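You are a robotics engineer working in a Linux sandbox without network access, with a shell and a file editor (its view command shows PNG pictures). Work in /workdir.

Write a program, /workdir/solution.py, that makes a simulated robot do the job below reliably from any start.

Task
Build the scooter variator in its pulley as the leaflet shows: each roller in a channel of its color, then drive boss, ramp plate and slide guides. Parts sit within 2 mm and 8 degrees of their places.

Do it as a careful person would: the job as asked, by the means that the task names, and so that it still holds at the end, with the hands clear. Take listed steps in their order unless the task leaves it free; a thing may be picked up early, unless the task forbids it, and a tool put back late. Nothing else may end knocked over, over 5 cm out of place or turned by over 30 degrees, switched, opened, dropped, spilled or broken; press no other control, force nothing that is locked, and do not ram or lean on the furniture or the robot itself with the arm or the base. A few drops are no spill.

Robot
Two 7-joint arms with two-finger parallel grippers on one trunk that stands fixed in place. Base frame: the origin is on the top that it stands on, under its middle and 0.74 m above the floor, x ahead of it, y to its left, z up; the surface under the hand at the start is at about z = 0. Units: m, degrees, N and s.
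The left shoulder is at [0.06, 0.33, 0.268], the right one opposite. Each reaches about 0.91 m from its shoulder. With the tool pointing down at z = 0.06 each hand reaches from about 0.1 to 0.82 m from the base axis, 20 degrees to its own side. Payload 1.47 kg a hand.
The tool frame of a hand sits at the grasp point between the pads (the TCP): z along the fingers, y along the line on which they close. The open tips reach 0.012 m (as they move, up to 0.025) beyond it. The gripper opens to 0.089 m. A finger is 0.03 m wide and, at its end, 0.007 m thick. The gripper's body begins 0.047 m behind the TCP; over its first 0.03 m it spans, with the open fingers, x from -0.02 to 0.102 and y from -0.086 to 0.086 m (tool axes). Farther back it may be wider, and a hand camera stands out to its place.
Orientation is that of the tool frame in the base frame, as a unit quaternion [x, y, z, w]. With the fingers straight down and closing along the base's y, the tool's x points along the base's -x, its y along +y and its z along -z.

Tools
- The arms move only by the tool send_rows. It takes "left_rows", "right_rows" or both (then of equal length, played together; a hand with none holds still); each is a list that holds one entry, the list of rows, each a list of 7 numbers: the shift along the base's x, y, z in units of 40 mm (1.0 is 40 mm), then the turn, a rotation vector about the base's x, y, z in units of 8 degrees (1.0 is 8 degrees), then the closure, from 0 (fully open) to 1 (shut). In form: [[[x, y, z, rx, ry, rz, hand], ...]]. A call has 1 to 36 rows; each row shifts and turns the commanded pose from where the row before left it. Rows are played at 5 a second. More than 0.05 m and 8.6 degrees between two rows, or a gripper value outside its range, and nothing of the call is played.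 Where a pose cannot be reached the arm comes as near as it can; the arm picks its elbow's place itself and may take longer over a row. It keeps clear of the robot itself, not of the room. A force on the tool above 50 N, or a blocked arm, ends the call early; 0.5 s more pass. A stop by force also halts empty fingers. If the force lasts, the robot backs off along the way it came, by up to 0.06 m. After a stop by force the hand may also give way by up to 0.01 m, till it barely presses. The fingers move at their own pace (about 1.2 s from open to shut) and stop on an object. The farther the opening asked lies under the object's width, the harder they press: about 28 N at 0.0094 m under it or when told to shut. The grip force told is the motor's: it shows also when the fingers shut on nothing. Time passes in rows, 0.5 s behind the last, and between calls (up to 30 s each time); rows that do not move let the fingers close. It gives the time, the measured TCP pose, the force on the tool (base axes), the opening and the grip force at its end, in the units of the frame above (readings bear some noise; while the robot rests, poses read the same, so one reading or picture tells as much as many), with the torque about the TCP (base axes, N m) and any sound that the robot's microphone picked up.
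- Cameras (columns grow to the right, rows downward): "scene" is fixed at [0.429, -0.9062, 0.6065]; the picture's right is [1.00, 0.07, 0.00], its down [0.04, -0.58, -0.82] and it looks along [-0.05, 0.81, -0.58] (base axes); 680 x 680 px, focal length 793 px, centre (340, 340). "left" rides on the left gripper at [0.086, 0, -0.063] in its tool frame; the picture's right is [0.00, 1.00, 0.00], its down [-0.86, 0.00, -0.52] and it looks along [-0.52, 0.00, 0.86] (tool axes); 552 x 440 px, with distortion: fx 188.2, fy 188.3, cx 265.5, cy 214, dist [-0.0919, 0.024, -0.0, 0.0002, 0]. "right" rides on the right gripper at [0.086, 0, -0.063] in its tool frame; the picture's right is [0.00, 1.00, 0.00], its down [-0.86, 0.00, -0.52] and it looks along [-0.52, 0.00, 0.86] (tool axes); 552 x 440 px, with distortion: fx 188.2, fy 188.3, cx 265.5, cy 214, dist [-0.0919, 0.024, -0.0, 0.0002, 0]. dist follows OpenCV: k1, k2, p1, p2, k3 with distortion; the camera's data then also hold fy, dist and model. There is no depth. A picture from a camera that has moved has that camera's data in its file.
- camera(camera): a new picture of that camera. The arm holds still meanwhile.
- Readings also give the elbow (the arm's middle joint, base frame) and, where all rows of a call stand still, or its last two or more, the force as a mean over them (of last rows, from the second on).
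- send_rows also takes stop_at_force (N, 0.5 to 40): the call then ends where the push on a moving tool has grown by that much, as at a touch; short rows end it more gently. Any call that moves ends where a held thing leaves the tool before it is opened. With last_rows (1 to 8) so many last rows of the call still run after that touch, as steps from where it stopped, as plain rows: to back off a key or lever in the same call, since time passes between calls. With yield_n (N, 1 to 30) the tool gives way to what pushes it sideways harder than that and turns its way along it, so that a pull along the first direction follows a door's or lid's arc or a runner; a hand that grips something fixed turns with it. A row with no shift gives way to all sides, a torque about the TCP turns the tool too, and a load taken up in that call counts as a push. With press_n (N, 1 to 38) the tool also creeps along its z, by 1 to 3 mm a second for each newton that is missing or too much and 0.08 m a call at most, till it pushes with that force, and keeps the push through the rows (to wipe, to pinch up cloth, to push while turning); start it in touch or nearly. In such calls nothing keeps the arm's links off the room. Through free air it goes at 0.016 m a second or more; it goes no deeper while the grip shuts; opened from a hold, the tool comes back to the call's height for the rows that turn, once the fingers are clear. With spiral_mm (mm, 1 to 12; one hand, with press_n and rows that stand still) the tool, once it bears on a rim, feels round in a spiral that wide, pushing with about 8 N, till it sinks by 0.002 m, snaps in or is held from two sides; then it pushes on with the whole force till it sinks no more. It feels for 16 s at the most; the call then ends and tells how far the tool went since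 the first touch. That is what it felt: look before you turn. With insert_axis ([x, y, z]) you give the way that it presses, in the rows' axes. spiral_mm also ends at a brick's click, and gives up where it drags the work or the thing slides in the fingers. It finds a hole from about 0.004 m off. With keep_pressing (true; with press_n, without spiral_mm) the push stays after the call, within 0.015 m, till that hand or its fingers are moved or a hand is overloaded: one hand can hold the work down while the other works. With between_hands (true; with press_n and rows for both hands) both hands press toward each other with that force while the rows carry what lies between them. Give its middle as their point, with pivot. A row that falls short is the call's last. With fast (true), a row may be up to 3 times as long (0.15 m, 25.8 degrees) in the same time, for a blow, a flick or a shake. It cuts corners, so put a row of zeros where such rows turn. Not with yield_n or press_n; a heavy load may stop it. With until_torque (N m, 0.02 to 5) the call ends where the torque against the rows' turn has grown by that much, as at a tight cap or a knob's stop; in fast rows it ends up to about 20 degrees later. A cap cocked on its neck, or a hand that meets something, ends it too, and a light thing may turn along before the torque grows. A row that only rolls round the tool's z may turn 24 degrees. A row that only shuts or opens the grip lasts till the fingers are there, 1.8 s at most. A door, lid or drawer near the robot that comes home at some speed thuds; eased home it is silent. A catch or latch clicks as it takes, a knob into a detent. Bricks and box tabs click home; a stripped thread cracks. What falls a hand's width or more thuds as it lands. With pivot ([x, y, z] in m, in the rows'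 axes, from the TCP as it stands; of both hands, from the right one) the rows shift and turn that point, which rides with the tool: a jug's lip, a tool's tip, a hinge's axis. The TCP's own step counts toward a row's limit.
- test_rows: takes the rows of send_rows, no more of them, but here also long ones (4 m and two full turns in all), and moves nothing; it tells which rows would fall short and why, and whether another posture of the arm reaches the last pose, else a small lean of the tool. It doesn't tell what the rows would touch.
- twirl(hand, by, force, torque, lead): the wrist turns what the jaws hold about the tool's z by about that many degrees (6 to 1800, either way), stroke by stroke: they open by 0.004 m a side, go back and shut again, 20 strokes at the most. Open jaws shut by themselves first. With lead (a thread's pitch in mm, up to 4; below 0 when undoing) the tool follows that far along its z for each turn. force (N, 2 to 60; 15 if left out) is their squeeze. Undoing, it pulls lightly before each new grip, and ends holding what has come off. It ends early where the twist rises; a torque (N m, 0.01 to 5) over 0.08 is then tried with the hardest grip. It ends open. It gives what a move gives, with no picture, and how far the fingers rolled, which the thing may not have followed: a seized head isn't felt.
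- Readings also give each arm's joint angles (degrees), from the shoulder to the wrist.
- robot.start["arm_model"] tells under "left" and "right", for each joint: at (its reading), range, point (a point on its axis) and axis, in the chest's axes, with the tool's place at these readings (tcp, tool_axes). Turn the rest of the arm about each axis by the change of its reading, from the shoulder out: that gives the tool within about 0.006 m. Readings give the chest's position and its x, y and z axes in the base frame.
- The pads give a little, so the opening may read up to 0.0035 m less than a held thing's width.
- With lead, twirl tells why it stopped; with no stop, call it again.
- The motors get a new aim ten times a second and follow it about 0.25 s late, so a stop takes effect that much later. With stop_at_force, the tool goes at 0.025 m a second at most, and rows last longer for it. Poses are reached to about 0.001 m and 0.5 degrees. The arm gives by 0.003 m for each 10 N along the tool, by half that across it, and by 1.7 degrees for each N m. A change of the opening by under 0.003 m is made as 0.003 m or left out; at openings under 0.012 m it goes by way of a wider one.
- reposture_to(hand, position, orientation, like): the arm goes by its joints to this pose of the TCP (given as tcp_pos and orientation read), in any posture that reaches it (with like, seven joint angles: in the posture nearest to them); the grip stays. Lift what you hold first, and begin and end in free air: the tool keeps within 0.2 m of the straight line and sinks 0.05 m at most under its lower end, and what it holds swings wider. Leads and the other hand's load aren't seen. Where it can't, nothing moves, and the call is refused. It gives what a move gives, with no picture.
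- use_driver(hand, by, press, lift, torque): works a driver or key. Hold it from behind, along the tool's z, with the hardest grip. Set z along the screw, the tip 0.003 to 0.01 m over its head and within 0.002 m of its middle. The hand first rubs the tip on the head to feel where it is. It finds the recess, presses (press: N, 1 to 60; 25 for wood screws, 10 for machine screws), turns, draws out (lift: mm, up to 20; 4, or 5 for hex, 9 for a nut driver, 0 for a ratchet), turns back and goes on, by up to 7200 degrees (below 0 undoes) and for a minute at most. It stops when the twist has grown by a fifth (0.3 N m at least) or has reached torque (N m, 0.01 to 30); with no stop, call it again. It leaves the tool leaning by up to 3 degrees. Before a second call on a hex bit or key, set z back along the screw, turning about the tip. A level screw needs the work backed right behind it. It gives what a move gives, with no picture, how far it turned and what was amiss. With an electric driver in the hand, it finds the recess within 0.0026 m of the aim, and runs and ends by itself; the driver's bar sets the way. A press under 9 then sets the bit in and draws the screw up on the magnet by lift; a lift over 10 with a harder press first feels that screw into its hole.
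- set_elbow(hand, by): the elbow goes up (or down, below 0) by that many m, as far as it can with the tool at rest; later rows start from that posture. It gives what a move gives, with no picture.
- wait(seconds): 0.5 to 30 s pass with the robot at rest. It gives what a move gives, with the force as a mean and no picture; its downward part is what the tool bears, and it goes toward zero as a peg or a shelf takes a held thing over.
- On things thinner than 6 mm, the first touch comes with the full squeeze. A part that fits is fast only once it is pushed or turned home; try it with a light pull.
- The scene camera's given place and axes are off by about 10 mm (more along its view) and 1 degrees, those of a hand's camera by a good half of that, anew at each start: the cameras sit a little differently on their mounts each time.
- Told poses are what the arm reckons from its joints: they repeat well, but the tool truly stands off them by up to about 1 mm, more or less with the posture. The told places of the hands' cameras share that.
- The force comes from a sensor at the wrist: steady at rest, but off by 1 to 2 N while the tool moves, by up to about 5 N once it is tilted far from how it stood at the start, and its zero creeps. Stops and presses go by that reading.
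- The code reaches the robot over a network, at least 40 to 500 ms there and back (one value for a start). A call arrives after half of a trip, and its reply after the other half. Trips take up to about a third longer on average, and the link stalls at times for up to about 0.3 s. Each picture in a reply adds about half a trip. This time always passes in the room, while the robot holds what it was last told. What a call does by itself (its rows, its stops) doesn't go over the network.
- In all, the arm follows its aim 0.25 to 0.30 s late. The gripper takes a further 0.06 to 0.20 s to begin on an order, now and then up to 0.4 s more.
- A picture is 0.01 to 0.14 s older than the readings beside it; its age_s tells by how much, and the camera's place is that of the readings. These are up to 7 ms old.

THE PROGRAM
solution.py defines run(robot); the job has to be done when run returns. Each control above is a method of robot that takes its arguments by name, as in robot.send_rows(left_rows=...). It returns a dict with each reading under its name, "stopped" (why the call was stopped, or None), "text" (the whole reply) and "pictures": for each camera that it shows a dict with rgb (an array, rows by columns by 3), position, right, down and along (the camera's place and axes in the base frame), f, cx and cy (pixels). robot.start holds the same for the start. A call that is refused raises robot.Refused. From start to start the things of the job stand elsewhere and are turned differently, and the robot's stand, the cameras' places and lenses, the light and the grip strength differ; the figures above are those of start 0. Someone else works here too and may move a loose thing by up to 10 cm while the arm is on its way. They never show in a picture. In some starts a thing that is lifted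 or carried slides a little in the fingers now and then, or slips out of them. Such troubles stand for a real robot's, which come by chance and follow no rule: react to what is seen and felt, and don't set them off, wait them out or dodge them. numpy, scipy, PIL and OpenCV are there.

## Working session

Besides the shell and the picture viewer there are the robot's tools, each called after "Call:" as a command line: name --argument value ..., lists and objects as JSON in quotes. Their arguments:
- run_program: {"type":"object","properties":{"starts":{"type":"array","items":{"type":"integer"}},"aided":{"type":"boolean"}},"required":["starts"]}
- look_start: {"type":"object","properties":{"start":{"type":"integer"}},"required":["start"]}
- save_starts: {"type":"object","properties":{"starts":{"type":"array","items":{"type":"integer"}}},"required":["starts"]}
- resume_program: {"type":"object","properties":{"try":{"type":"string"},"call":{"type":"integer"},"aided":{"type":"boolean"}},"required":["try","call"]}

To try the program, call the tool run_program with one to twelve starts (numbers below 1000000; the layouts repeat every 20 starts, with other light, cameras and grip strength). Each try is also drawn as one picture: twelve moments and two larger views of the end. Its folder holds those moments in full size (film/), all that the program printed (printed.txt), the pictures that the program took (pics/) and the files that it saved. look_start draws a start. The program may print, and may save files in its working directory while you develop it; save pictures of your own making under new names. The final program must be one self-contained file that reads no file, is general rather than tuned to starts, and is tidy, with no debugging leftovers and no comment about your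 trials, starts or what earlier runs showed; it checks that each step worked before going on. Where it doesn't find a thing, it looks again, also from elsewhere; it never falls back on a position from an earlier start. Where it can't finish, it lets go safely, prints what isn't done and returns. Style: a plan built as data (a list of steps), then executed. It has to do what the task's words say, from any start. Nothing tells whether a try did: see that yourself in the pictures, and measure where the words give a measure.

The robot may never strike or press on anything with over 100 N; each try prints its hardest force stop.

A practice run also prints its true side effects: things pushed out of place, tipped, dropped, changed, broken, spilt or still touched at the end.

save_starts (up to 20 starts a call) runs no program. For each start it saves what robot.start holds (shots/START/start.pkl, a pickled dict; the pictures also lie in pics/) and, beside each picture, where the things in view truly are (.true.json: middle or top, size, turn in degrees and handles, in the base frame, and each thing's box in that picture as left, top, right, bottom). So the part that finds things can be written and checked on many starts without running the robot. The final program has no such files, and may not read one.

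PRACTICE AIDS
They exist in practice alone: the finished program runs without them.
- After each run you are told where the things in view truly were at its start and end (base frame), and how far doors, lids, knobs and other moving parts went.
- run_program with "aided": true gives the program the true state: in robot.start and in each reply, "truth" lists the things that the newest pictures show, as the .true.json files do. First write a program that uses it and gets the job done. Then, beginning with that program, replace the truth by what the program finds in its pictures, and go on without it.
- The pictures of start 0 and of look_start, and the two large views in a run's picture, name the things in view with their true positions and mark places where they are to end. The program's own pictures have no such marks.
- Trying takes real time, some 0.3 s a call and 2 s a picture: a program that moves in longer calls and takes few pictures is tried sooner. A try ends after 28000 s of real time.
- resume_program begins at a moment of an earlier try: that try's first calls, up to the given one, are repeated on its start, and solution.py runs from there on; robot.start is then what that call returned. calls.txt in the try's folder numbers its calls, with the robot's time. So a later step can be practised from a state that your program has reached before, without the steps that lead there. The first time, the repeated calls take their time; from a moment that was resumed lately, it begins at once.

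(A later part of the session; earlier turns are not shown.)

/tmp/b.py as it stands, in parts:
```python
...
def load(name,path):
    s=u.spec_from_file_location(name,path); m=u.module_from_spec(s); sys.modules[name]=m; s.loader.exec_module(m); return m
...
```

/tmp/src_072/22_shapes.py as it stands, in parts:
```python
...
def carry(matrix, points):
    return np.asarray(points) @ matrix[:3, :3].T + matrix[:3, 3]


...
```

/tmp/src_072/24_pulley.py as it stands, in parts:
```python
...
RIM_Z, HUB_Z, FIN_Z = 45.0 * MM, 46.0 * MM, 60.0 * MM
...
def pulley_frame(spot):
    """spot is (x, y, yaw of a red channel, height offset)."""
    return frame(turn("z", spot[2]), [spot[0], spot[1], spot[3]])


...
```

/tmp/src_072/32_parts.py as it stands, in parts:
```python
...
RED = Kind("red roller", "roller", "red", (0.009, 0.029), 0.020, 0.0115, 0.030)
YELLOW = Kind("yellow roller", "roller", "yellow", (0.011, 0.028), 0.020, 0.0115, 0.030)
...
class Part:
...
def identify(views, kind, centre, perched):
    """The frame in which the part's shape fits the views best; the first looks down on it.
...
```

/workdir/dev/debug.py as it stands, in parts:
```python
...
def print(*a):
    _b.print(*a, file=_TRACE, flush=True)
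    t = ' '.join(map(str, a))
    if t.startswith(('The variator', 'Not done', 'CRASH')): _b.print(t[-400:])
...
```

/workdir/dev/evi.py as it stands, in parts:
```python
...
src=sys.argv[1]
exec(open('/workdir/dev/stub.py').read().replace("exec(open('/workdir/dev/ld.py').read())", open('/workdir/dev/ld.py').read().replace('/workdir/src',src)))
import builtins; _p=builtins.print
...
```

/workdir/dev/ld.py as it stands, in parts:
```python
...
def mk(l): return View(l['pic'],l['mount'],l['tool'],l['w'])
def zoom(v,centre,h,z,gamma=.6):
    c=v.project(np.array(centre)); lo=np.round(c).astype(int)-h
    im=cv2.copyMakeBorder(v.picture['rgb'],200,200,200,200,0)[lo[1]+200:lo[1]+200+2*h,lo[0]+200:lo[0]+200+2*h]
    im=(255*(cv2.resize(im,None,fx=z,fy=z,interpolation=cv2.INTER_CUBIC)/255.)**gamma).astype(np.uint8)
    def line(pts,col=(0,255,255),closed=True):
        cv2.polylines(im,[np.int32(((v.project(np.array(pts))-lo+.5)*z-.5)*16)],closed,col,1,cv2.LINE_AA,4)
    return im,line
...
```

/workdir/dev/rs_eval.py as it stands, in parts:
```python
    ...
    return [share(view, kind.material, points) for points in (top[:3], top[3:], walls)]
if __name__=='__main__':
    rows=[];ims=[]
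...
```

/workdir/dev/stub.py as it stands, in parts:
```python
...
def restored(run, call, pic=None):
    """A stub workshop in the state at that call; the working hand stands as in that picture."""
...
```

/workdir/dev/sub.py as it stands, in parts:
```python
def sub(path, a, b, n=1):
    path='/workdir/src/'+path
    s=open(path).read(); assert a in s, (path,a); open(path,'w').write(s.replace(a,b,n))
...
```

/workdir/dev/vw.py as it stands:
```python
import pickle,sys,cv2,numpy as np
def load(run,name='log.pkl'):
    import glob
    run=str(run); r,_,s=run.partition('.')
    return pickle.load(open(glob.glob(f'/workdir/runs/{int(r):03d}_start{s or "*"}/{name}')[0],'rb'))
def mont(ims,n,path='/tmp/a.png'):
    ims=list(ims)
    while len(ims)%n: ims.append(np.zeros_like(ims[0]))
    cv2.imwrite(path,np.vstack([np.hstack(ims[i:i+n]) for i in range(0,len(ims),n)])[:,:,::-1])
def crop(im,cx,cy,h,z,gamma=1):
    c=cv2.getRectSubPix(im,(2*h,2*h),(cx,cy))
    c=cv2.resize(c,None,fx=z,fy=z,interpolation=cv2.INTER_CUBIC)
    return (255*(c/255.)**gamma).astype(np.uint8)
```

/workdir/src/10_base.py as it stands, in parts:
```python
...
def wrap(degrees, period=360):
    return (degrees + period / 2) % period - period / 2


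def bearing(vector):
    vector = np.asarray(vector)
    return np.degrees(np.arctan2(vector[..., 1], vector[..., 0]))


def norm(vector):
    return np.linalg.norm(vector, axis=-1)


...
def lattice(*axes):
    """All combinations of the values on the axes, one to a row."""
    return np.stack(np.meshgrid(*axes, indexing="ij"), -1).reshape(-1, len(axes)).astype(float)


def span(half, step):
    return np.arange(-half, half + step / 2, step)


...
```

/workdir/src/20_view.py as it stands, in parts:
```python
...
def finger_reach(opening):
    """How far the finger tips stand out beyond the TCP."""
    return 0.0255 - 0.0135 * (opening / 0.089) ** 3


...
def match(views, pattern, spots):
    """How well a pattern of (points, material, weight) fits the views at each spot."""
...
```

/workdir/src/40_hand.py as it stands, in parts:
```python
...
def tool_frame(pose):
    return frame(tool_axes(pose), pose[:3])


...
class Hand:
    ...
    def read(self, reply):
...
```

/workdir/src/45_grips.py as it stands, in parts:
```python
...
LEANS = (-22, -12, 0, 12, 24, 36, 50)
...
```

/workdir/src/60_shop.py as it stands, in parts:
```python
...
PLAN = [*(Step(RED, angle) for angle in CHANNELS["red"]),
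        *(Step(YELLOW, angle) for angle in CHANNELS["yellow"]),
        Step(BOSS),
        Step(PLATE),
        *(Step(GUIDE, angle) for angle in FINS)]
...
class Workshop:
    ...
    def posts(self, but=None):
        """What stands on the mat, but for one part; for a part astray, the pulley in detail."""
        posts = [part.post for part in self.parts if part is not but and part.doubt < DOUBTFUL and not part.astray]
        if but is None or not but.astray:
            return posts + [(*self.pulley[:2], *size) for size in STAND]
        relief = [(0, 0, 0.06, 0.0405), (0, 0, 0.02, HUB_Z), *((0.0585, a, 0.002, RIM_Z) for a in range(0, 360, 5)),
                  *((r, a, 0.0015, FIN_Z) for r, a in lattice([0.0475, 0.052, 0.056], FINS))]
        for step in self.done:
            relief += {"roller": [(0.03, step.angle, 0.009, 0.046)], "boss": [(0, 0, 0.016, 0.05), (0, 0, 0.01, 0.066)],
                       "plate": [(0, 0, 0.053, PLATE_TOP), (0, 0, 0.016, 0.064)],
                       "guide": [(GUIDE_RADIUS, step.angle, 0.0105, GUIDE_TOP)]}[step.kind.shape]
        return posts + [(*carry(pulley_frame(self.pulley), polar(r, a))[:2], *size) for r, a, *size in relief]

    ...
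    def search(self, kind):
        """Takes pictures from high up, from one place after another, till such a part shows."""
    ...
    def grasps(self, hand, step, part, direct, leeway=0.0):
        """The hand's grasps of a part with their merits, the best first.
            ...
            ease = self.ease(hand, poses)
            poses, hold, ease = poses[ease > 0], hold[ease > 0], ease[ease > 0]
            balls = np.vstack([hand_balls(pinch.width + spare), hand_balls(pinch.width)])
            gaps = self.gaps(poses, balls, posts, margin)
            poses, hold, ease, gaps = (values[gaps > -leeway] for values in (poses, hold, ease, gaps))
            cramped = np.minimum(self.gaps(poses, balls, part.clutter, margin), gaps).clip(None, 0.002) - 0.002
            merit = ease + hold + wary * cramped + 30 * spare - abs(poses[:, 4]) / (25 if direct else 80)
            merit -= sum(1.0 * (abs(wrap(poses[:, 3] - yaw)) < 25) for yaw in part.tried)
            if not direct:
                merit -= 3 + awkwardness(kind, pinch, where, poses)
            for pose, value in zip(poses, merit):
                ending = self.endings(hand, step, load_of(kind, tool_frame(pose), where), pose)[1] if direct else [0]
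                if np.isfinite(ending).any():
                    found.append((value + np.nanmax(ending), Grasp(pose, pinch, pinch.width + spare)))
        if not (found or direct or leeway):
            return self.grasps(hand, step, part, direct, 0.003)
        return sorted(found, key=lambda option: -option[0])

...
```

```bash
cd /workdir; cat > dev/stray_diag.py <<'P'
exec(open('/workdir/dev/ld.py').read())
import re
for run in sys.argv[1:]:
    L=load(run); r,s=run.split('.'); tr=open(glob.glob(f'/workdir/runs/{int(r):03d}_start{s}/trace.txt')[0]).read().split('\n')
    print('==',run); pic=None
    for k,line in enumerate(tr):
        m=re.search(r'\[pic (\d+) ',line)
        if m: pic=int(m.group(1))
        if line.startswith('    examined'): ex=line
        if 'stray grasp' in line:
            v=[float(x) for x in re.findall(r'-?\d+\.?\d*',line)]; c=np.array(v[:3]); yaw,lean,width,op,n=v[3:8]
            g=next((t for t in tr[k+1:k+4] if 'gripped' in t),None)
            if not g: continue
            gv=[float(x) for x in re.findall(r'-?\d+\.?\d*',g)]
            res=next((t for t in tr[k+2:k+6] if re.match(r'^\w.*: ',t) or 'set down' in t),'')
            l=L[pic]; F=np.linalg.inv(pulley_frame(l['pulley']))
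            T=min((t for t in l['truth'] if t['name'].endswith('roller')),key=lambda t:norm(carry(F,t['centre'])[:2]*1000-c[:2]))
            tc=carry(F,T['centre'])*1000
            pose=np.r_[c/1000,yaw-l['pulley'][2],lean]; A=tool_frame(pose)
            tip=finger_reach(op)
            cor=carry(A,lattice([-.015,.015],[-op/2-.007,-op/2,op/2,op/2+.007],[tip]))*1000
            rim=cor[norm(cor[:,:2])>56.5]
            loc=carry(np.linalg.inv(A),tc/1000)*1000
            est=np.array([float(x) for x in re.findall(r'-?\d+\.?\d*',ex)][4:7])
            print('true r%2.0f a%4.0f z%2.0f tilt%3d yawrel%4.0f | err %s | rel yaw %4.0f lean %3.0f w %.0f op %.0f | tipz %4.1f maxr %4.1f rimz %s | roller in tool x%5.1f y%5.1f above tip %4.1f | dz %4.1f open %4.1f %s'%(
              norm(tc[:2]),bearing(tc),tc[2],T['tilt'],wrap(T['yaw']-l['pulley'][2]-bearing(tc),180),(est-np.array(T['centre'])*1000).round().astype(int),wrap(pose[3]-bearing(tc)),lean,width*1000,op*1000,cor[:,2].min(),norm(cor[:,:2]).max(),'%4.1f'%rim[:,2].min() if len(rim) else '  - ',loc[0],loc[1],tip*1000-loc[2],gv[3],gv[0]*1000,'OK' if 'set down' in res else 'slip' if 'slipped' in res else ''))
P
python3 dev/stray_diag.py 80.193 80.191 80.199 80.183 80.176 80.182 | cut -c1-200
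```

```text
== 80.193
true r43 a -28 z38 tilt 83 yawrel  24 | err [-1  0 -2] | rel yaw -152 lean   0 w 15 op 22 | tipz 40.0 maxr 61.2 rimz 40.0 | roller in tool x  5.1 y  0.6 above tip -2.4 | dz  5.6 open 15.2 OK
true r43 a  94 z36 tilt 83 yawrel   5 | err [0 0 6] | rel yaw  -82 lean   0 w 15 op 29 | tipz 48.0 maxr 67.0 rimz 48.0 | roller in tool x  0.1 y  0.5 above tip -11.7 | dz -1.2 open  0.0 
true r43 a  94 z36 tilt 83 yawrel   6 | err [ 0  0 -1] | rel yaw   25 lean   0 w 15 op 22 | tipz 39.5 maxr 61.0 rimz 39.5 | roller in tool x -4.5 y  0.2 above tip -3.4 | dz  8.5 open  0.0 
true r43 a  94 z36 tilt 83 yawrel   3 | err [ 0  0 -1] | rel yaw   24 lean   0 w 15 op 22 | tipz 39.5 maxr 61.5 rimz 39.5 | roller in tool x -4.8 y  0.2 above tip -3.3 | dz  9.5 open  0.0 
true r43 a  95 z39 tilt 60 yawrel -31 | err [ 3 -5 14] | rel yaw  -71 lean   0 w 20 op 34 | tipz 48.3 maxr 66.0 rimz 48.3 | roller in tool x-11.2 y  1.6 above tip -9.2 | dz -1.8 open  0.0 
true r43 a  94 z36 tilt 83 yawrel   3 | err [ 0  1 -1] | rel yaw   24 lean   0 w 15 op 22 | tipz 39.0 maxr 61.7 rimz 39.0 | roller in tool x -4.9 y  0.7 above tip -2.9 | dz  6.8 open  0.0 
true r43 a  94 z36 tilt 83 yawrel   3 | err [0 0 0] | rel yaw   24 lean   0 w 15 op 22 | tipz 38.2 maxr 61.3 rimz 38.2 | roller in tool x -4.7 y  0.3 above tip -2.1 | dz  9.9 open  0.0 
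true r44 a  94 z36 tilt 83 yawrel  -1 | err [-1  2 -2] | rel yaw -157 lean -12 w 15 op 22 | tipz 38.5 maxr 58.9 rimz 38.5 | roller in tool x  9.8 y -1.6 above tip -3.4 | dz  7.5 open  0.0 
true r44 a  93 z36 tilt 83 yawrel  -1 | err [0 0 0] | rel yaw   25 lean -12 w 15 op 29 | tipz 38.6 maxr 66.3 rimz 44.8 | roller in tool x -0.3 y -0.4 above tip -5.8 | dz  2.0 open 14.8 slip
== 80.191
true r46 a -31 z40 tilt 64 yawrel -61 | err [2 0 0] | rel yaw  176 lean   0 w 18 op 32 | tipz 45.8 maxr 58.8 rimz 45.8 | roller in tool x  8.4 y  0.6 above tip -5.5 | dz -0.8 open 18.8 slip
true r45 a -31 z38 tilt 93 yawrel  49 | err [-1  1  0] | rel yaw  151 lean  12 w 18 op 25 | tipz 42.0 maxr 67.2 rimz 48.3 | roller in tool x -0.7 y  0.3 above tip -6.9 | dz  0.4 open  0.0 
true r46 a -32 z37 tilt104 yawrel  19 | err [-2  1  0] | rel yaw -120 lean   0 w 15 op 29 | tipz 42.5 maxr 69.4 rimz 42.5 | roller in tool x  0.5 y  2.7 above tip -5.4 | dz  5.4 open  0.0 
true r45 a -33 z37 tilt104 yawrel  20 | err [-1  2 -2] | rel yaw -118 lean   0 w 15 op 22 | tipz 39.0 maxr 61.2 rimz 39.0 | roller in tool x  9.5 y  2.2 above tip -2.0 | dz  8.8 open  0.0 
true r45 a -33 z37 tilt104 yawrel  18 | err [-2  1 -1] | rel yaw -117 lean  12 w 15 op 22 | tipz 37.7 maxr 65.5 rimz 44.0 | roller in tool x  0.2 y  2.3 above tip -4.2 | dz  7.0 open  0.0 
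true r44 a -31 z38 tilt110 yawrel  -3 | err [-1  1 -1] | rel yaw -124 lean   0 w 15 op 29 | tipz 42.3 maxr 68.9 rimz 42.3 | roller in tool x -0.2 y  1.8 above tip -4.5 | dz  6.2 open  0.0 
true r45 a -32 z38 tilt114 yawrel  -5 | err [-3  2  0] | rel yaw   55 lean   0 w 15 op 29 | tipz 41.8 maxr 68.3 rimz 41.8 | roller in tool x -0.2 y -3.5 above tip -4.1 | dz  7.0 open  0.0 
true r45 a -30 z39 tilt121 yawrel -10 | err [-2  0  0] | rel yaw  146 lean   0 w 18 op 32 | tipz 46.3 maxr 71.6 rimz 46.3 | roller in tool x -1.8 y -0.8 above tip -7.0 | dz  0.9 open  0.0 
true r46 a -32 z37 tilt104 yawrel   6 | err [-2  2  0] | rel yaw   58 lean -12 w 15 op 22 | tipz 39.0 maxr 65.7 rimz 45.3 | roller in tool x -0.2 y -2.9 above tip -5.0 | dz  5.3 open  0.0 
true r46 a -32 z37 tilt103 yawrel  12 | err [-3  1  0] | rel yaw -115 lean   0 w 15 op 29 | tipz 42.7 maxr 66.8 rimz 42.7 | roller in tool x  5.4 y  2.8 above tip -5.2 | dz  6.3 open  0.0 
true r45 a -32 z37 tilt104 yawrel  22 | err [-2  2 -1] | rel yaw  -29 lean   0 w 18 op 32 | tipz 42.5 maxr 65.8 rimz 42.5 | roller in tool x -7.4 y -0.8 above tip -5.3 | dz  5.3 open  0.0 
true r45 a -33 z37 tilt103 yawrel  19 | err [ 1  1 -1] | rel yaw -115 lean -22 w 15 op 29 | tipz 39.3 maxr 67.7 rimz 39.3 | roller in tool x  8.7 y -0.3 above tip -5.1 | dz  6.9 open  0.0 
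true r45 a -31 z39 tilt 69 yawrel -58 | err [ 0  0 -1] | rel yaw  147 lean  12 w 18 op 25 | tipz 42.3 maxr 68.9 rimz 48.6 | roller in tool x -2.6 y -0.2 above tip -6.2 | dz -0.8 open 18.4 slip
true r44 a -30 z38 tilt 85 yawrel  89 | err [0 0 0] | rel yaw -134 lean   0 w 15 op 29 | tipz 43.5 maxr 69.8 rimz 43.5 | roller in tool x -0.4 y  0.1 above tip -5.8 | dz  1.5 open 15.2 OK
== 80.199
true r30 a 154 z47 tilt  8 yawrel  38 | err [ 0  0 -2] | rel yaw -173 lean -12 w 20 op 34 | tipz 45.4 maxr 53.8 rimz   -  | roller in tool x -0.5 y -0.3 above tip -2.1 | dz -1.5 open 20.0 OK
true r44 a -29 z40 tilt141 yawrel -16 | err [1 1 1] | rel yaw   64 lean   0 w 18 op 32 | tipz 49.1 maxr 69.9 rimz 49.1 | roller in tool x -5.8 y  1.1 above tip -8.8 | dz  1.1 open  0.0 
true r44 a -30 z39 tilt138 yawrel -15 | err [ 0  1 -1] | rel yaw   66 lean  12 w 18 op 25 | tipz 45.6 maxr 63.3 rimz 45.6 | roller in tool x-15.5 y  0.6 above tip -6.4 | dz -0.0 open  0.0 
true r44 a -31 z36 tilt 97 yawrel -18 | err [ 1  0 -2] | rel yaw -116 lean  24 w 18 op 25 | tipz 39.2 maxr 71.4 rimz 39.2 | roller in tool x-10.6 y -0.1 above tip -5.4 | dz  5.3 open  0.0 
true r43 a -31 z36 tilt 97 yawrel -18 | err [ 1  0 -1] | rel yaw  153 lean  12 w 15 op 22 | tipz 37.9 maxr 68.2 rimz 44.2 | roller in tool x -5.3 y -0.9 above tip -4.3 | dz  2.9 open 15.1 OK
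== 80.183
true r44 a  89 z36 tilt152 yawrel -14 | err [0 0 3] | rel yaw    2 lean   0 w 20 op 34 | tipz 43.3 maxr 55.0 rimz   -  | roller in tool x-10.2 y -0.4 above tip -6.8 | dz -1.6 open 20.1 OK
true r46 a-150 z40 tilt 88 yawrel -89 | err [-1 -1  1] | rel yaw -177 lean   0 w 18 op 32 | tipz 46.4 maxr 71.6 rimz 46.4 | roller in tool x -5.9 y -0.5 above tip -6.7 | dz  1.7 open  0.0 
true r46 a-149 z39 tilt 92 yawrel -83 | err [-1  0 -3] | rel yaw    3 lean -22 w 18 op 32 | tipz 41.8 maxr 74.5 rimz 53.1 | roller in tool x 12.0 y  1.0 above tip -3.9 | dz -0.1 open 17.5 slip
true r46 a-150 z37 tilt104 yawrel -62 | err [-1 -1  0] | rel yaw -176 lean  24 w 18 op 32 | tipz 41.4 maxr 73.5 rimz 53.6 | roller in tool x-12.1 y -0.5 above tip -5.6 | dz  3.4 open  0.0 
true r46 a-148 z37 tilt105 yawrel -63 | err [-1  1 -2] | rel yaw    1 lean -12 w 18 op 32 | tipz 39.2 maxr 69.9 rimz 45.4 | roller in tool x  5.5 y  1.4 above tip -3.8 | dz  5.4 open  0.0 
true r46 a-150 z37 tilt103 yawrel -65 | err [-1  0  1] | rel yaw -180 lean  12 w 18 op 32 | tipz 42.6 maxr 69.1 rimz 48.8 | roller in tool x -5.9 y -0.7 above tip -7.2 | dz  2.1 open  0.0 
true r46 a-149 z39 tilt103 yawrel -66 | err [ 0  0 -4] | rel yaw    1 lean -12 w 18 op 25 | tipz 38.6 maxr 68.7 rimz 44.9 | roller in tool x  5.6 y  0.7 above tip -2.1 | dz  6.0 open  0.0 
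true r46 a-149 z38 tilt103 yawrel -68 | err [-1  0  0] | rel yaw   -0 lean -22 w 18 op 32 | tipz 41.8 maxr 73.0 rimz 53.1 | roller in tool x 11.5 y  1.2 above tip -5.3 | dz  2.7 open  0.0 
true r46 a-149 z38 tilt105 yawrel -66 | err [-1 -1  0] | rel yaw  179 lean  24 w 18 op 32 | tipz 41.4 maxr 72.1 rimz 53.6 | roller in tool x-12.3 y -0.7 above tip -5.4 | dz -1.0 open 17.2 slip
true r46 a-149 z37 tilt104 yawrel -66 | err [-1  1 -2] | rel yaw   -1 lean -12 w 18 op 25 | tipz 38.0 maxr 68.7 rimz 44.3 | roller in tool x  6.0 y  1.2 above tip -2.6 | dz  6.7 open  0.0 
true r46 a-149 z38 tilt103 yawrel -69 | err [-1  0 -1] | rel yaw  179 lean  24 w 18 op 32 | tipz 41.5 maxr 72.8 rimz 53.7 | roller in tool x-11.9 y -0.9 above tip -4.7 | dz -0.4 open 17.2 slip
true r46 a-149 z37 tilt104 yawrel -64 | err [-1  1 -2] | rel yaw   -0 lean -12 w 18 op 32 | tipz 39.4 maxr 69.8 rimz 45.6 | roller in tool x  5.9 y  0.9 above tip -3.9 | dz  5.7 open  0.0 
true r47 a-149 z38 tilt103 yawrel -65 | err [-1  0  1] | rel yaw  179 lean  36 w 18 op 32 | tipz 41.5 maxr 70.4 rimz 59.1 | roller in tool x-13.7 y -0.8 above tip -5.7 | dz -0.2 open 16.8 slip
true r47 a-149 z38 tilt105 yawrel -62 | err [ 0  1 -2] | rel yaw   -0 lean -12 w 18 op 32 | tipz 39.3 maxr 69.6 rimz 45.5 | roller in tool x  5.1 y  0.8 above tip -3.9 | dz  5.7 open  0.0 
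true r47 a-150 z39 tilt103 yawrel -66 | err [0 0 0] | rel yaw -179 lean  24 w 18 op 32 | tipz 42.1 maxr 73.0 rimz 54.3 | roller in tool x-11.3 y -0.5 above tip -5.5 | dz  3.0 open  0.0 
true r46 a-149 z38 tilt105 yawrel -63 | err [ 0  1 -3] | rel yaw    1 lean -12 w 18 op 25 | tipz 38.6 maxr 68.4 rimz 44.9 | roller in tool x  5.2 y  0.8 above tip -3.2 | dz  6.0 open  0.0 
true r47 a-150 z38 tilt103 yawrel -66 | err [-1 -1 -1] | rel yaw -179 lean  24 w 18 op 32 | tipz 41.8 maxr 73.3 rimz 54.0 | roller in tool x-11.8 y -0.4 above tip -5.1 | dz  3.5 open  0.0 
true r46 a-149 z37 tilt105 yawrel -64 | err [-1  0 -2] | rel yaw   -1 lean -12 w 18 op 25 | tipz 38.1 maxr 68.7 rimz 44.4 | roller in tool x  6.0 y  1.2 above tip -2.7 | dz  6.3 open  0.0 
== 80.176
true r29 a   1 z43 tilt 97 yawrel  76 | err [2 0 6] | rel yaw -179 lean   0 w 15 op 29 | tipz 48.8 maxr 45.8 rimz   -  | roller in tool x  4.7 y -1.7 above tip -6.2 | dz  3.6 open  0.0 
true r34 a 154 z47 tilt 80 yawrel -50 | err [ 1  2 -1] | rel yaw  -56 lean   0 w 15 op 29 | tipz 48.9 maxr 54.0 rimz   -  | roller in tool x-10.3 y  1.6 above tip -1.4 | dz -0.8 open 16.1 OK
true r44 a -32 z39 tilt108 yawrel -15 | err [0 0 1] | rel yaw  140 lean   0 w 15 op 29 | tipz 44.9 maxr 68.7 rimz 44.9 | roller in tool x  0.5 y -0.3 above tip -6.1 | dz  3.9 open  0.0 
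true r43 a -31 z39 tilt108 yawrel -16 | err [ 0 -1 -3] | rel yaw  145 lean -12 w 15 op 22 | tipz 39.5 maxr 58.7 rimz 39.5 | roller in tool x  8.9 y -1.3 above tip -2.2 | dz  8.4 open  0.0 
true r44 a -31 z39 tilt115 yawrel  -9 | err [ 1 -1 -2] | rel yaw    8 lean -12 w 20 op 34 | tipz 40.0 maxr 74.3 rimz 46.2 | roller in tool x  9.7 y  1.6 above tip -2.4 | dz  6.1 open  0.0 
true r43 a -33 z36 tilt 97 yawrel -13 | err [0 0 0] | rel yaw  -26 lean -12 w 15 op 29 | tipz 38.7 maxr 70.1 rimz 44.9 | roller in tool x  5.1 y -0.4 above tip -4.9 | dz  3.0 open 15.1 OK
== 80.182
true r27 a  61 z42 tilt 97 yawrel -18 | err [ 0 -1 -1] | rel yaw   -1 lean   0 w 18 op 32 | tipz 47.2 maxr 43.1 rimz   -  | roller in tool x -5.7 y  0.4 above tip -5.0 | dz  0.4 open 16.4 slip
true r43 a -30 z36 tilt 17 yawrel   5 | err [0 1 4] | rel yaw   16 lean -12 w 20 op 34 | tipz 41.6 maxr 65.7 rimz 47.8 | roller in tool x  0.9 y -0.8 above tip -8.6 | dz  0.9 open  0.0 
true r45 a -29 z36 tilt 19 yawrel  -6 | err [-1  0  1] | rel yaw  171 lean   0 w 18 op 25 | tipz 41.6 maxr 57.4 rimz 41.6 | roller in tool x  6.1 y -8.0 above tip -5.7 | dz  4.2 open  0.0 
true r43 a -31 z37 tilt 19 yawrel -11 | err [-1  1  4] | rel yaw  -20 lean -12 w 20 op 34 | tipz 41.9 maxr 65.9 rimz 48.1 | roller in tool x -0.7 y -0.3 above tip -8.3 | dz -0.8 open  0.0 
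true r43 a -30 z36 tilt 20 yawrel -14 | err [0 0 0] | rel yaw  173 lean   0 w 18 op 25 | tipz 40.8 maxr 56.3 rimz   -  | roller in tool x  5.4 y -7.1 above tip -5.0 | dz  3.8 open  0.0 
true r44 a -29 z37 tilt 15 yawrel -21 | err [0 1 0] | rel yaw   -9 lean   0 w 18 op 25 | tipz 41.6 maxr 56.4 rimz   -  | roller in tool x -5.1 y  6.7 above tip -4.5 | dz  3.5 open  0.0 
true r43 a -31 z37 tilt 15 yawrel -19 | err [0 1 0] | rel yaw  172 lean   0 w 18 op 25 | tipz 41.6 maxr 56.7 rimz 41.6 | roller in tool x  4.8 y -6.3 above tip -4.7 | dz  4.4 open  0.0 
true r44 a -29 z37 tilt 15 yawrel -20 | err [ 0  0 -1] | rel yaw  -10 lean   0 w 18 op 32 | tipz 41.9 maxr 57.5 rimz 41.9 | roller in tool x -5.3 y  7.7 above tip -4.5 | dz  4.6 open  0.0 
true r44 a -30 z37 tilt 15 yawrel -21 | err [1 1 1] | rel yaw -171 lean   0 w 20 op 27 | tipz 41.2 maxr 56.3 rimz   -  | roller in tool x  8.5 y  0.6 above tip -4.2 | dz  4.8 open  0.0 
true r43 a -30 z37 tilt 20 yawrel -26 | err [0 0 1] | rel yaw    3 lean   0 w 20 op 27 | tipz 42.0 maxr 57.4 rimz 42.0 | roller in tool x -5.4 y  0.1 above tip -4.9 | dz  4.5 open  0.0 
true r44 a -30 z36 tilt 20 yawrel -25 | err [0 0 0] | rel yaw  166 lean   0 w 18 op 25 | tipz 40.8 maxr 57.2 rimz 40.8 | roller in tool x  5.7 y -7.0 above tip -5.0 | dz  4.3 open  0.0 
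true r44 a -30 z37 tilt 16 yawrel -23 | err [-1  1  2] | rel yaw -166 lean -12 w 20 op 27 | tipz 42.0 maxr 56.5 rimz 42.0 | roller in tool x 10.9 y  1.0 above tip -6.0 | dz  2.5 open  0.0 
true r44 a -29 z37 tilt 16 yawrel -31 | err [-1  1  0] | rel yaw  -52 lean -22 w 20 op 34 | tipz 38.2 maxr 76.5 rimz 38.2 | roller in tool x  8.9 y -0.4 above tip -3.6 | dz  6.1 open  0.0 
true r44 a -30 z37 tilt 17 yawrel -30 | err [ 0  0 -1] | rel yaw  160 lean   0 w 18 op 25 | tipz 40.9 maxr 57.8 rimz 40.9 | roller in tool x  5.7 y -7.3 above tip -4.1 | dz  4.0 open  0.0 
true r43 a -29 z37 tilt 15 yawrel -30 | err [0 0 2] | rel yaw    7 lean -12 w 20 op 34 | tipz 41.8 maxr 68.2 rimz 48.0 | roller in tool x  5.7 y -0.2 above tip -6.8 | dz  1.7 open  0.0 
true r44 a -31 z36 tilt 19 yawrel -27 | err [0 0 0] | rel yaw  109 lean   0 w 20 op 34 | tipz 40.6 maxr 68.0 rimz 40.6 | roller in tool x 10.3 y -0.2 above tip -4.6 | dz  6.3 open  0.0 
true r43 a -30 z37 tilt 16 yawrel -25 | err [0 0 1] | rel yaw -176 lean -12 w 20 op 34 | tipz 41.8 maxr 56.0 rimz   -  | roller in tool x 10.1 y  0.5 above tip -5.7 | dz  3.9 open  0.0 
true r44 a -30 z37 tilt 16 yawrel -34 | err [-1  0  1] | rel yaw    2 lean   0 w 20 op 34 | tipz 42.9 maxr 54.8 rimz   -  | roller in tool x-10.7 y -0.4 above tip -5.8 | dz  2.5 open  0.0 
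true r46 a -29 z37 tilt 15 yawrel -33 | err [0 1 0] | rel yaw -173 lean   0 w 20 op 27 | tipz 41.9 maxr 56.8 rimz 41.9 | roller in tool x  9.6 y  0.5 above tip -4.8 | dz  4.2 open  0.0 
true r43 a -29 z36 tilt 20 yawrel -36 | err [0 0 4] | rel yaw   11 lean -12 w 20 op 34 | tipz 41.3 maxr 65.0 rimz 47.5 | roller in tool x  0.6 y  0.5 above tip -8.3 | dz  1.6 open  0.0 
true r44 a -30 z36 tilt 20 yawrel -46 | err [-1  0 -1] | rel yaw  171 lean   0 w 20 op 27 | tipz 39.1 maxr 59.9 rimz 39.1 | roller in tool x  5.6 y  0.1 above tip -3.1 | dz  5.9 open  0.0 
true r44 a -29 z36 tilt 16 yawrel -46 | err [-1  0  0] | rel yaw  179 lean -12 w 20 op 34 | tipz 38.3 maxr 59.6 rimz 38.3 | roller in tool x  5.8 y  0.7 above tip -4.2 | dz  6.5 open  0.0 
true r44 a -28 z37 tilt 16 yawrel -53 | err [0 0 0] | rel yaw -124 lean -22 w 20 op 34 | tipz 38.0 maxr 67.7 rimz 38.0 | roller in tool x  9.7 y  0.4 above tip -3.1 | dz  4.7 open  0.0 
true r43 a -31 z36 tilt 17 yawrel -49 | err [-1  0  1] | rel yaw   -1 lean   0 w 20 op 27 | tipz 41.0 maxr 57.0 rimz 41.0 | roller in tool x -5.9 y -1.1 above tip -5.1 | dz  4.9 open  0.0 
true r44 a -30 z36 tilt 18 yawrel -49 | err [0 1 3] | rel yaw  166 lean  24 w 20 op 34 | tipz 40.9 maxr 73.4 rimz 53.1 | roller in tool x-12.0 y  0.6 above tip -6.8 | dz  2.5 open  0.0 
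true r45 a -30 z36 tilt 20 yawrel -46 | err [-1  0  5] | rel yaw   -0 lean -12 w 20 op 34 | tipz 43.0 maxr 62.6 rimz 49.2 | roller in tool x  0.1 y -1.0 above tip -10.0 | dz -0.4 open  0.0 
true r45 a -29 z37 tilt 16 yawrel -54 | err [0 0 1] | rel yaw -176 lean   0 w 20 op 34 | tipz 42.4 maxr 56.7 rimz 42.4 | roller in tool x 10.4 y -0.0 above tip -5.4 | dz  3.6 open  0.0 
```

```bash
cd /workdir; grep -n "state at call\|stray grasp" runs/080_start182/trace.txt | head -12; grep -n "state at call\|stray grasp" runs/080_start183/trace.txt | sed -n 8,26p; grep -n "state at call\|stray grasp" runs/080_start191/trace.txt | head -14;  cat > /tmp/t.py <<'P'
exec(open('/workdir/dev/ld.py').read())
ims=[]
for run,ks in (('80.182',(20,21)),('80.183',(60,61)),('80.191',(30,31)),('80.193',(30,31))):
    L=load(run)
    idx=[i for i,l in enumerate(L) if l['tag']=='examine' and i>=ks[0]][:2]
    for i in idx:
        l=L[i]; v=mk(l); F=np.linalg.inv(pulley_frame(l['pulley']))
        T=[t for t in l['truth'] if t['name'].endswith('roller') and 0.038<norm(carry(F,t['centre'])[:2])<0.06]
        if T: ims.append(zoom(v,T[0]['centre'],42,4,.7)[0])
mont(ims,4)
P
python3 /tmp/t.py
```

```text
5:    [state at call 4, cpu 2, rss 168]
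33:    [state at call 73, cpu 12, rss 290]
40:    stray grasp [10.7 18.5 72.1] [90.  0.] 0.018 0.032 92
49:    [state at call 102, cpu 17, rss 290]
56:    stray grasp [ 32.  -19.4  68.9] [ 15. -12.] 0.02 0.034 91
64:    [state at call 128, cpu 23, rss 290]
71:    stray grasp [ 29.8 -24.6  66.8] [180.   0.] 0.018 0.025 12
79:    [state at call 155, cpu 31, rss 290]
92:    stray grasp [ 32.7 -16.2  69.2] [345. -12.] 0.02 0.034 141
100:    [state at call 214, cpu 40, rss 330]
107:    stray grasp [ 28.5 -24.1  66. ] [180.   0.] 0.018 0.025 2
115:    [state at call 241, cpu 47, rss 333]
120:    [state at call 229, cpu 40, rss 298]
142:    [state at call 265, cpu 45, rss 301]
149:    stray grasp [-44.7 -26.1  71.3] [65.  0.] 0.018 0.032 49
157:    [state at call 293, cpu 50, rss 301]
164:    stray grasp [-40.5 -23.1  70.5] [-115.  -22.] 0.018 0.032 9
173:    [state at call 320, cpu 55, rss 301]
180:    stray grasp [-39.  -22.2  70.2] [65. 24.] 0.018 0.032 21
188:    [state at call 348, cpu 61, rss 301]
195:    stray grasp [-39.4 -22.6  66.6] [-116.  -12.] 0.018 0.032 67
203:    [state at call 375, cpu 66, rss 301]
227:    [state at call 457, cpu 74, rss 471]
234:    stray grasp [-39.3 -22.1  70. ] [63. 12.] 0.018 0.032 61
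242:    [state at call 484, cpu 78, rss 481]
249:    stray grasp [-39.5 -22.8  66.4] [-116.  -12.] 0.018 0.025 54
257:    [state at call 511, cpu 83, rss 483]
264:    stray grasp [-39.8 -22.7  70.5] [-116.  -22.] 0.018 0.032 36
272:    [state at call 535, cpu 89, rss 486]
279:    stray grasp [-38.5 -22.3  70.2] [65. 24.] 0.018 0.032 28
288:    [state at call 563, cpu 93, rss 489]
5:    [state at call 4, cpu 2, rss 167]
33:    [state at call 74, cpu 11, rss 300]
40:    stray grasp [ 32.7 -18.6  70.7] [175.   0.] 0.018 0.032 73
48:    [state at call 99, cpu 16, rss 300]
55:    stray grasp [ 35.4 -17.7  69.8] [146.  12.] 0.018 0.025 2
63:    [state at call 126, cpu 21, rss 300]
70:    stray grasp [ 37.3 -21.9  67.5] [232.   0.] 0.015 0.029 60
78:    [state at call 150, cpu 27, rss 300]
91:    stray grasp [ 28.1 -26.9  64.3] [234.   0.] 0.015 0.022 28
99:    [state at call 204, cpu 36, rss 330]
106:    stray grasp [ 31.3 -25.5  65.6] [237.  12.] 0.015 0.022 79
114:    [state at call 228, cpu 41, rss 333]
121:    stray grasp [ 37.  -21.2  67.3] [233.   0.] 0.015 0.029 67
129:    [state at call 252, cpu 46, rss 336]
```

View /tmp/a.png

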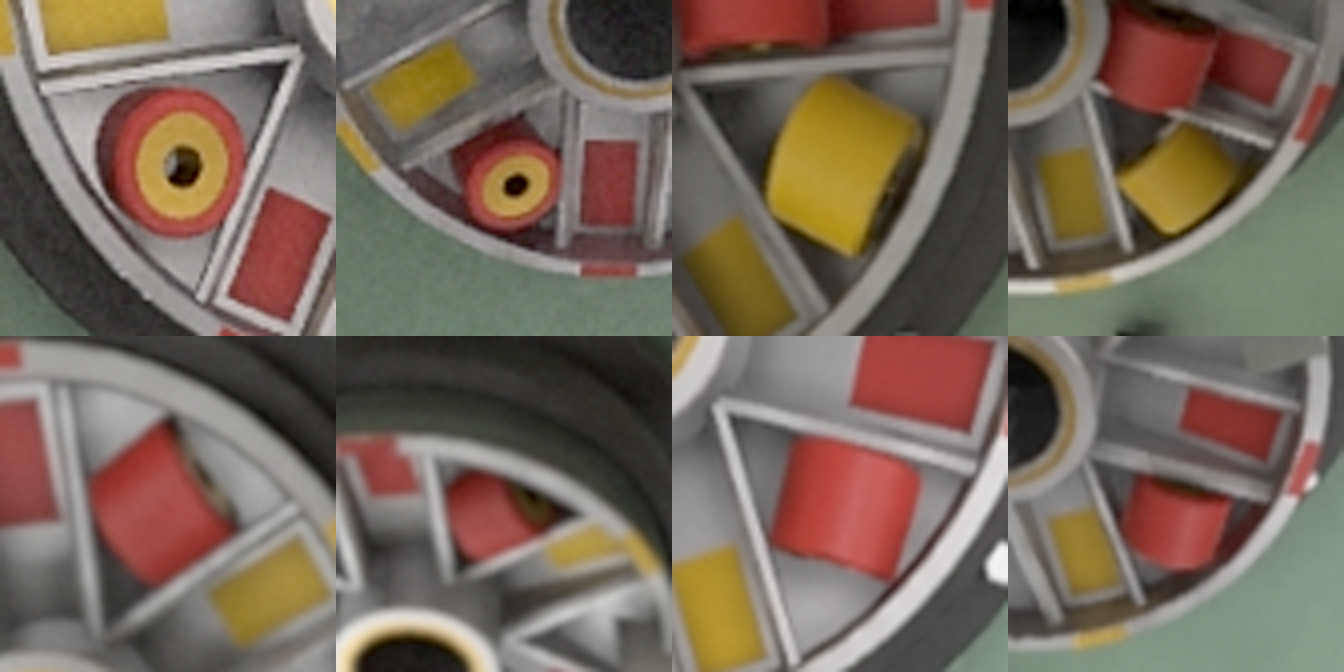

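```bash
cd /workdir; grep -n "def post_gap" -A14 src/30_room.py; grep -n "    def gap" -A16 src/30_room.py; cat dev/stub.py; cat dev/offline.py | head -40
```

```text
50:def post_gap(points, posts):
51-    """How far each point is from the nearest of these upright cylinders (x, y, radius, top)."""
52-    flat = points.reshape(-1, 3)
53-    beside = cdist(flat[:, :2], posts[:, :2]) - posts[:, 2]
54-    return np.maximum(beside, flat[:, 2:] - posts[:, 3]).min(-1).reshape(points.shape[:-1])
55-
56-
57-class Room:
58-    """What the hands keep clear of. Behind the leaflet, all beyond the mat seen so far is wall."""
59-
60-    def __init__(self, leaflet):
61-        self.from_leaflet = frame(turn("z", leaflet[2]), [*leaflet[:2], 0])
62-        self.backward = polar(1, leaflet[2] + 90 + span(9, 3))
63-        feet = carry(self.from_leaflet, lattice([-LEAFLET_HALF_WIDTH, LEAFLET_HALF_WIDTH], [LEAFLET_HALF_DEPTH], [0]))
64-        self.depths = (feet @ self.backward.T).max(0)
87:    def gap(self, points, posts=(), leaflet_margin=LEAFLET_MARGIN):
88-        """The room to spare round each point."""
89-        wall, z = self.wall_gap(points), points[..., 2]
90-        clutter = np.maximum.reduce([wall - CLUTTER_DEPTH, z - CLUTTER_HEIGHT,
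91-                                     self.clearing[2] - norm(points[..., :2] - self.clearing[:2])])
92-        return np.minimum.reduce([z, wall - 0.03, clutter, self.leaflet_gap(points) - leaflet_margin,
93-                                  post_gap(points, np.array([*ROBOT_POSTS, *posts]))])
94-
95-    def holds(self, view, point):
96-        """Whether what shows at this point lies on the mat, rather than being the leaflet or the robot."""
97-        sight = np.linspace(view.position, view.at_height(view.project(point), 0.01), 40)
98-        return min(self.leaflet_gap(sight).min(), post_gap(sight, ROBOT_POSTS).min(), self.wall_gap(point) - 0.1) > 0
99-
100-
exec(open('/workdir/dev/ld.py').read())
class Stub:
    class Refused(Exception): pass
    def __init__(s,i): s.start=start(i); s.state=dict(s.start); s.n=0
    def send_rows(s,**k):
        for side in HANDS:
            for row in k.get(side+'_rows',[[]])[0]:
                s.state[side+'_tcp_pos']=np.array(s.state[side+'_tcp_pos'])+0.04*np.array(row[:3])
                s.state[side+'_orientation']=(Rotation.from_rotvec(8*np.array(row[3:6]),degrees=True)*Rotation.from_quat(s.state[side+'_orientation'])).as_quat()
        return dict(s.state,stopped=None)
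    def test_rows(s,**k): return dict(text='every row is in reach')
    def camera(s,camera): return s.start
def shop_of(i):
    shop=Workshop(Stub(i)); shop.look_round()
    P=[t for t in truth(i) if t['name']=='variator pulley'][0]
    shop.pulley=np.array([*P['centre'][:2],P['yaw'],0.0])
    # the mat as the calibration views would show it: the wall is 0.48 behind the pulley
    return shop
def restored(run, call, pic=None):
    """A stub workshop in the state at that call; the working hand stands as in that picture."""
    d=load(run,'states.pkl')[call]; s=Workshop(Stub(0))
    s.pulley = d['pulley']; s.done = {PLAN[i] for i in d['done']}; s.room = Room(np.zeros(3)); s.room.__dict__.update(d['room'])
    s.bare = np.unpackbits(d['bare'])[:s.bare.size].reshape(s.bare.shape) > 0
    s.parts = [Part(KINDS[k], *rest) for k, *rest in d['parts']]; s.hand = s.hands[d['hand']]
    for h, (m, c, cl) in zip(s.hands, d['hands']): h.mount, h.calibrated, h.closure = m, c, cl
    if pic is not None:
        l=load(run)[pic]; h=s.hand=s.hands[HANDS.index(l['side'])]
        s.robot.state[h.side+'_tcp_pos']=l['tool'][:3,3]; s.robot.state[h.side+'_orientation']=Rotation.from_matrix(l['tool'][:3,:3]).as_quat(); h.read(dict(s.robot.state,stopped=None))
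    return s
Stub.reposture_to=lambda s,**k: dict(s.state,stopped=None)
import sys, glob, json, importlib.util as u, numpy as np, cv2
from PIL import Image
exec(open('/workdir/solution.py').read().split('# ======== development')[0])
def pic(d,name):
    p=json.load(open(f'{d}/pics/{name}.json')); p={k:(np.array(v) if isinstance(v,list) else v) for k,v in p.items()}
    p['rgb']=np.array(Image.open(f'{d}/pics/{name}.png').convert('RGB')); return p
CAM=frame(np.column_stack([[0,1,0],[-0.854,0,-0.5203],[-0.5203,0,0.854]]),[0.086,0,-0.063])
def view_of(d,name,mount,opening=0.089):
    p=pic(d,name); tool=frame(np.column_stack([p['right'],p['down'],p['along']]),p['position'])@np.linalg.inv(CAM)
    return View(p,mount,tool,opening)
def calib(d,names,centre):
    views,spots,yaws=[],[],np.arange(0,120,3)
    for n in names:
        v=view_of(d,n,np.zeros(6)); s,f=match_marks(v,centre,0.03,yaws,False,span(0.016,0.008))
        if f>0.3: views.append(v); spots.append(s); centre,yaws=spots[0],spots[0][2]+span(9,3)
    return fit_pulley(views,spots,np.zeros(6))
```

```bash
cd /workdir; cp -r src /tmp/src_before_pocket; cat > /tmp/e.py <<'P'
exec(open('/workdir/dev/sub.py').read())
sub('45_grips.py','''    if not direct:
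        choices = LEANS, span(0.01, 0.005), np.arange(-0.009, 0.003, 0.001) if astray else span(0.005, 0.0025)
''','''    if astray:
        choices = LEANS, span(0.014, 0.002), np.arange(-0.009, 0.003, 0.001)
    elif not direct:
        choices = LEANS, span(0.01, 0.005), span(0.005, 0.0025)
''')
sub('60_shop.py','*((0.0585, a, 0.002, RIM_Z) for a in range(0, 360, 5))','*((0.058, a, 0.003, RIM_Z) for a in range(0, 360, 5))')
P
python3 /tmp/e.py; cat > dev/pocket.py <<'P'
exec(open('/workdir/dev/stub.py').read())
import re,builtins
_p=builtins.print; print=lambda *a:None
def cases(run,ks):
    L=load(run); S=load(run,'states.pkl'); ex=[i for i,l in enumerate(L[:-1]) if l['tag']=='examine' and L[i+1]['tag']=='examine']
    out=[]
    for i in ex:
        l=L[i]; F=np.linalg.inv(pulley_frame(l['pulley']))
        T=[t for t in l['truth'] if t['name'].endswith('roller') and 0.04<norm(carry(F,t['centre'])[:2])<0.06 and norm(np.subtract(t['centre'][:2],l['tool'][:2,3]))<0.1]
        if T: out.append((i,T[0]))
    for k in ks:
        if k>=len(out): continue
        i,T=out[k]; call=max(c for c in S if c<L[i]['call']); s=restored(run,call,i+1); kind=RED if T['name'][0]=='r' else YELLOW
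        s.pulley=L[i]['pulley']
        views=[mk(L[i]),mk(L[i+1])]
        fit=identify(views,kind,np.array(T['centre'])+[0,0,0.002],True)
        part=Part(kind,fit.where[:3,3].copy(),0.0,fit.where,astray=True); s.parts=[p for p in s.parts if not p.astray]+[part]
        yield i,s,part,T,fit
if __name__=='__main__':
  for run,ks in (('80.193',(0,1,2,5)),('80.191',(0,1,2,4,8)),('80.199',(1,3)),('80.183',(1,2,3,6)),('80.176',(0,1,3)),('80.182',(0,1,2,3))):
    for i,s,part,T,fit in cases(run,ks):
        F=np.linalg.inv(pulley_frame(s.pulley)); c=carry(F,part.position); ax=(F@part.where)[:3,2]
        t0=time.time(); G=s.grasps(s.hand,PLAN[0],part,False,1e-9)
        _p(run,i,'r%.0f a%.0f z%.1f (true %.1f) axis rel %.0f rise %.2f misfit %.2f'%(norm(c[:2])*1e3,bearing(c),c[2]*1e3,T['centre'][2]*1e3,wrap(bearing(ax)-bearing(c),180),ax[2],fit.misfit),len(G),'%.1fs'%(time.time()-t0))
        for m,g in G[:2]:
            A=F@tool_frame(g.pose); op=g.opening; tip=finger_reach(op)
            cor=carry(A,lattice([-.015,.015],[-op/2-.007,-op/2,op/2,op/2+.007],[tip]))*1000
            loc=carry(np.linalg.inv(A),c)*1000
            _p('      merit %.1f relyaw %.0f lean %.0f w %.0f op %.0f tipz %.1f x %.1f centre above tip %.1f'%(m,wrap(g.pose[3]-s.pulley[2]-bearing(c)),g.pose[4],g.pinch.width*1e3,op*1e3,cor[:,2].min(),loc[0],tip*1000-loc[2]))
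P
python3 dev/pocket.py
```

```text
80.193 13 r43 a-27 z35.9 (true 37.0) axis rel -62 rise 0.00 misfit 0.14 0 1.5s
80.193 32 r43 a94 z33.9 (true 36.0) axis rel -65 rise 0.00 misfit 0.14 0 1.2s
80.193 36 r43 a94 z34.4 (true 36.0) axis rel -65 rise 0.00 misfit 0.11 0 1.1s
80.193 48 r44 a93 z34.9 (true 36.0) axis rel -65 rise 0.15 misfit 0.04 0 1.2s
80.191 13 r45 a-31 z40.8 (true 40.0) axis rel -7 rise 0.38 misfit 0.08 251 0.4s
      merit -2.1 relyaw 83 lean 0 w 15 op 29 tipz 46.3 x -0.0 centre above tip -5.4
      merit -2.2 relyaw 83 lean 0 w 15 op 29 tipz 46.3 x -2.0 centre above tip -5.4
80.191 17 r44 a-30 z38.5 (true 38.0) axis rel -31 rise 0.00 misfit 0.08 1 1.6s
      merit -6.8 relyaw 149 lean 12 w 18 op 25 tipz 43.0 x -5.6 centre above tip -6.5
80.191 21 r43 a-30 z36.9 (true 37.0) axis rel -32 rise 0.00 misfit 0.09 0 1.6s
80.191 34 r43 a-31 z35.8 (true 37.0) axis rel -28 rise 0.00 misfit 0.14 3 1.4s
      merit -6.3 relyaw 152 lean -22 w 18 op 25 tipz 40.3 x 16.8 centre above tip -4.1
      merit -6.5 relyaw -28 lean 24 w 18 op 25 tipz 40.3 x -17.1 centre above tip -4.0
80.191 50 r43 a-30 z37.0 (true 37.0) axis rel -33 rise 0.00 misfit 0.10 0 1.5s
80.199 51 r45 a-30 z38.4 (true 39.0) axis rel 66 rise 0.71 misfit 0.12 2 1.6s
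      merit -6.7 relyaw 66 lean 12 w 18 op 25 tipz 45.8 x -16.3 centre above tip -7.3
      merit -9.2 relyaw -114 lean -12 w 18 op 25 tipz 45.8 x 16.3 centre above tip -7.3
80.199 64 r43 a-33 z34.9 (true 36.0) axis rel 64 rise 0.00 misfit 0.15 0 1.2s
80.183 42 r47 a-150 z40.5 (true 39.0) axis rel 4 rise 0.00 misfit 0.12 123 0.4s
      merit -4.4 relyaw -176 lean 0 w 18 op 32 tipz 46.5 x -6.0 centre above tip -6.0
      merit -4.4 relyaw 4 lean 0 w 18 op 32 tipz 46.5 x 6.0 centre above tip -6.0
80.183 46 r47 a-150 z36.7 (true 39.0) axis rel 3 rise 0.00 misfit 0.07 20 1.8s
      merit -5.8 relyaw 3 lean -22 w 18 op 32 tipz 41.3 x 8.8 centre above tip -7.5
      merit -5.9 relyaw -177 lean 24 w 18 op 32 tipz 41.8 x -11.1 centre above tip -7.4
80.183 50 r47 a-150 z37.4 (true 37.0) axis rel 3 rise -0.26 misfit 0.07 33 1.8s
      merit -6.2 relyaw -177 lean 50 w 18 op 32 tipz 41.6 x -18.3 centre above tip -2.7
      merit -6.2 relyaw -177 lean 36 w 18 op 32 tipz 41.3 x -12.7 centre above tip -6.5
80.183 78 r46 a-150 z35.1 (true 38.0) axis rel 2 rise 0.00 misfit 0.09 0 1.7s
80.176 67 r43 a-31 z39.5 (true 38.0) axis rel 49 rise 0.00 misfit 0.15 0 1.1s
80.176 72 r43 a-33 z36.2 (true 38.0) axis rel 55 rise 0.00 misfit 0.13 0 1.2s
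80.176 85 r43 a-33 z35.3 (true 36.0) axis rel 64 rise 0.00 misfit 0.19 0 0.9s
80.182 17 r43 a-29 z41.1 (true 36.0) axis rel 29 rise 1.00 misfit 0.36 798 2.3s
      merit -3.3 relyaw 15 lean -12 w 20 op 34 tipz 42.4 x 0.0 centre above tip -4.6
      merit -3.4 relyaw 15 lean -12 w 20 op 34 tipz 42.9 x 2.0 centre above tip -4.6
80.182 21 r44 a-30 z36.7 (true 36.0) axis rel -43 rise 0.98 misfit 0.23 16 4.9s
      merit -8.0 relyaw 172 lean 0 w 18 op 25 tipz 41.7 x 8.1 centre above tip -5.0
      merit -8.0 relyaw 172 lean 0 w 18 op 32 tipz 42.0 x 8.1 centre above tip -5.3
80.182 30 r42 a-30 z40.6 (true 37.0) axis rel 30 rise 1.00 misfit 0.32 529 2.5s
      merit -3.0 relyaw -6 lean -12 w 20 op 34 tipz 42.0 x -0.0 centre above tip -4.6
      merit -3.1 relyaw -6 lean -12 w 20 op 34 tipz 42.8 x 4.0 centre above tip -4.6
80.182 34 r43 a-30 z36.1 (true 36.0) axis rel -41 rise 0.98 misfit 0.23 6 5.4s
      merit -7.8 relyaw 172 lean 0 w 18 op 25 tipz 41.0 x 6.1 centre above tip -5.0
      merit -7.9 relyaw 172 lean 0 w 18 op 32 tipz 41.4 x 8.1 centre above tip -5.3
```

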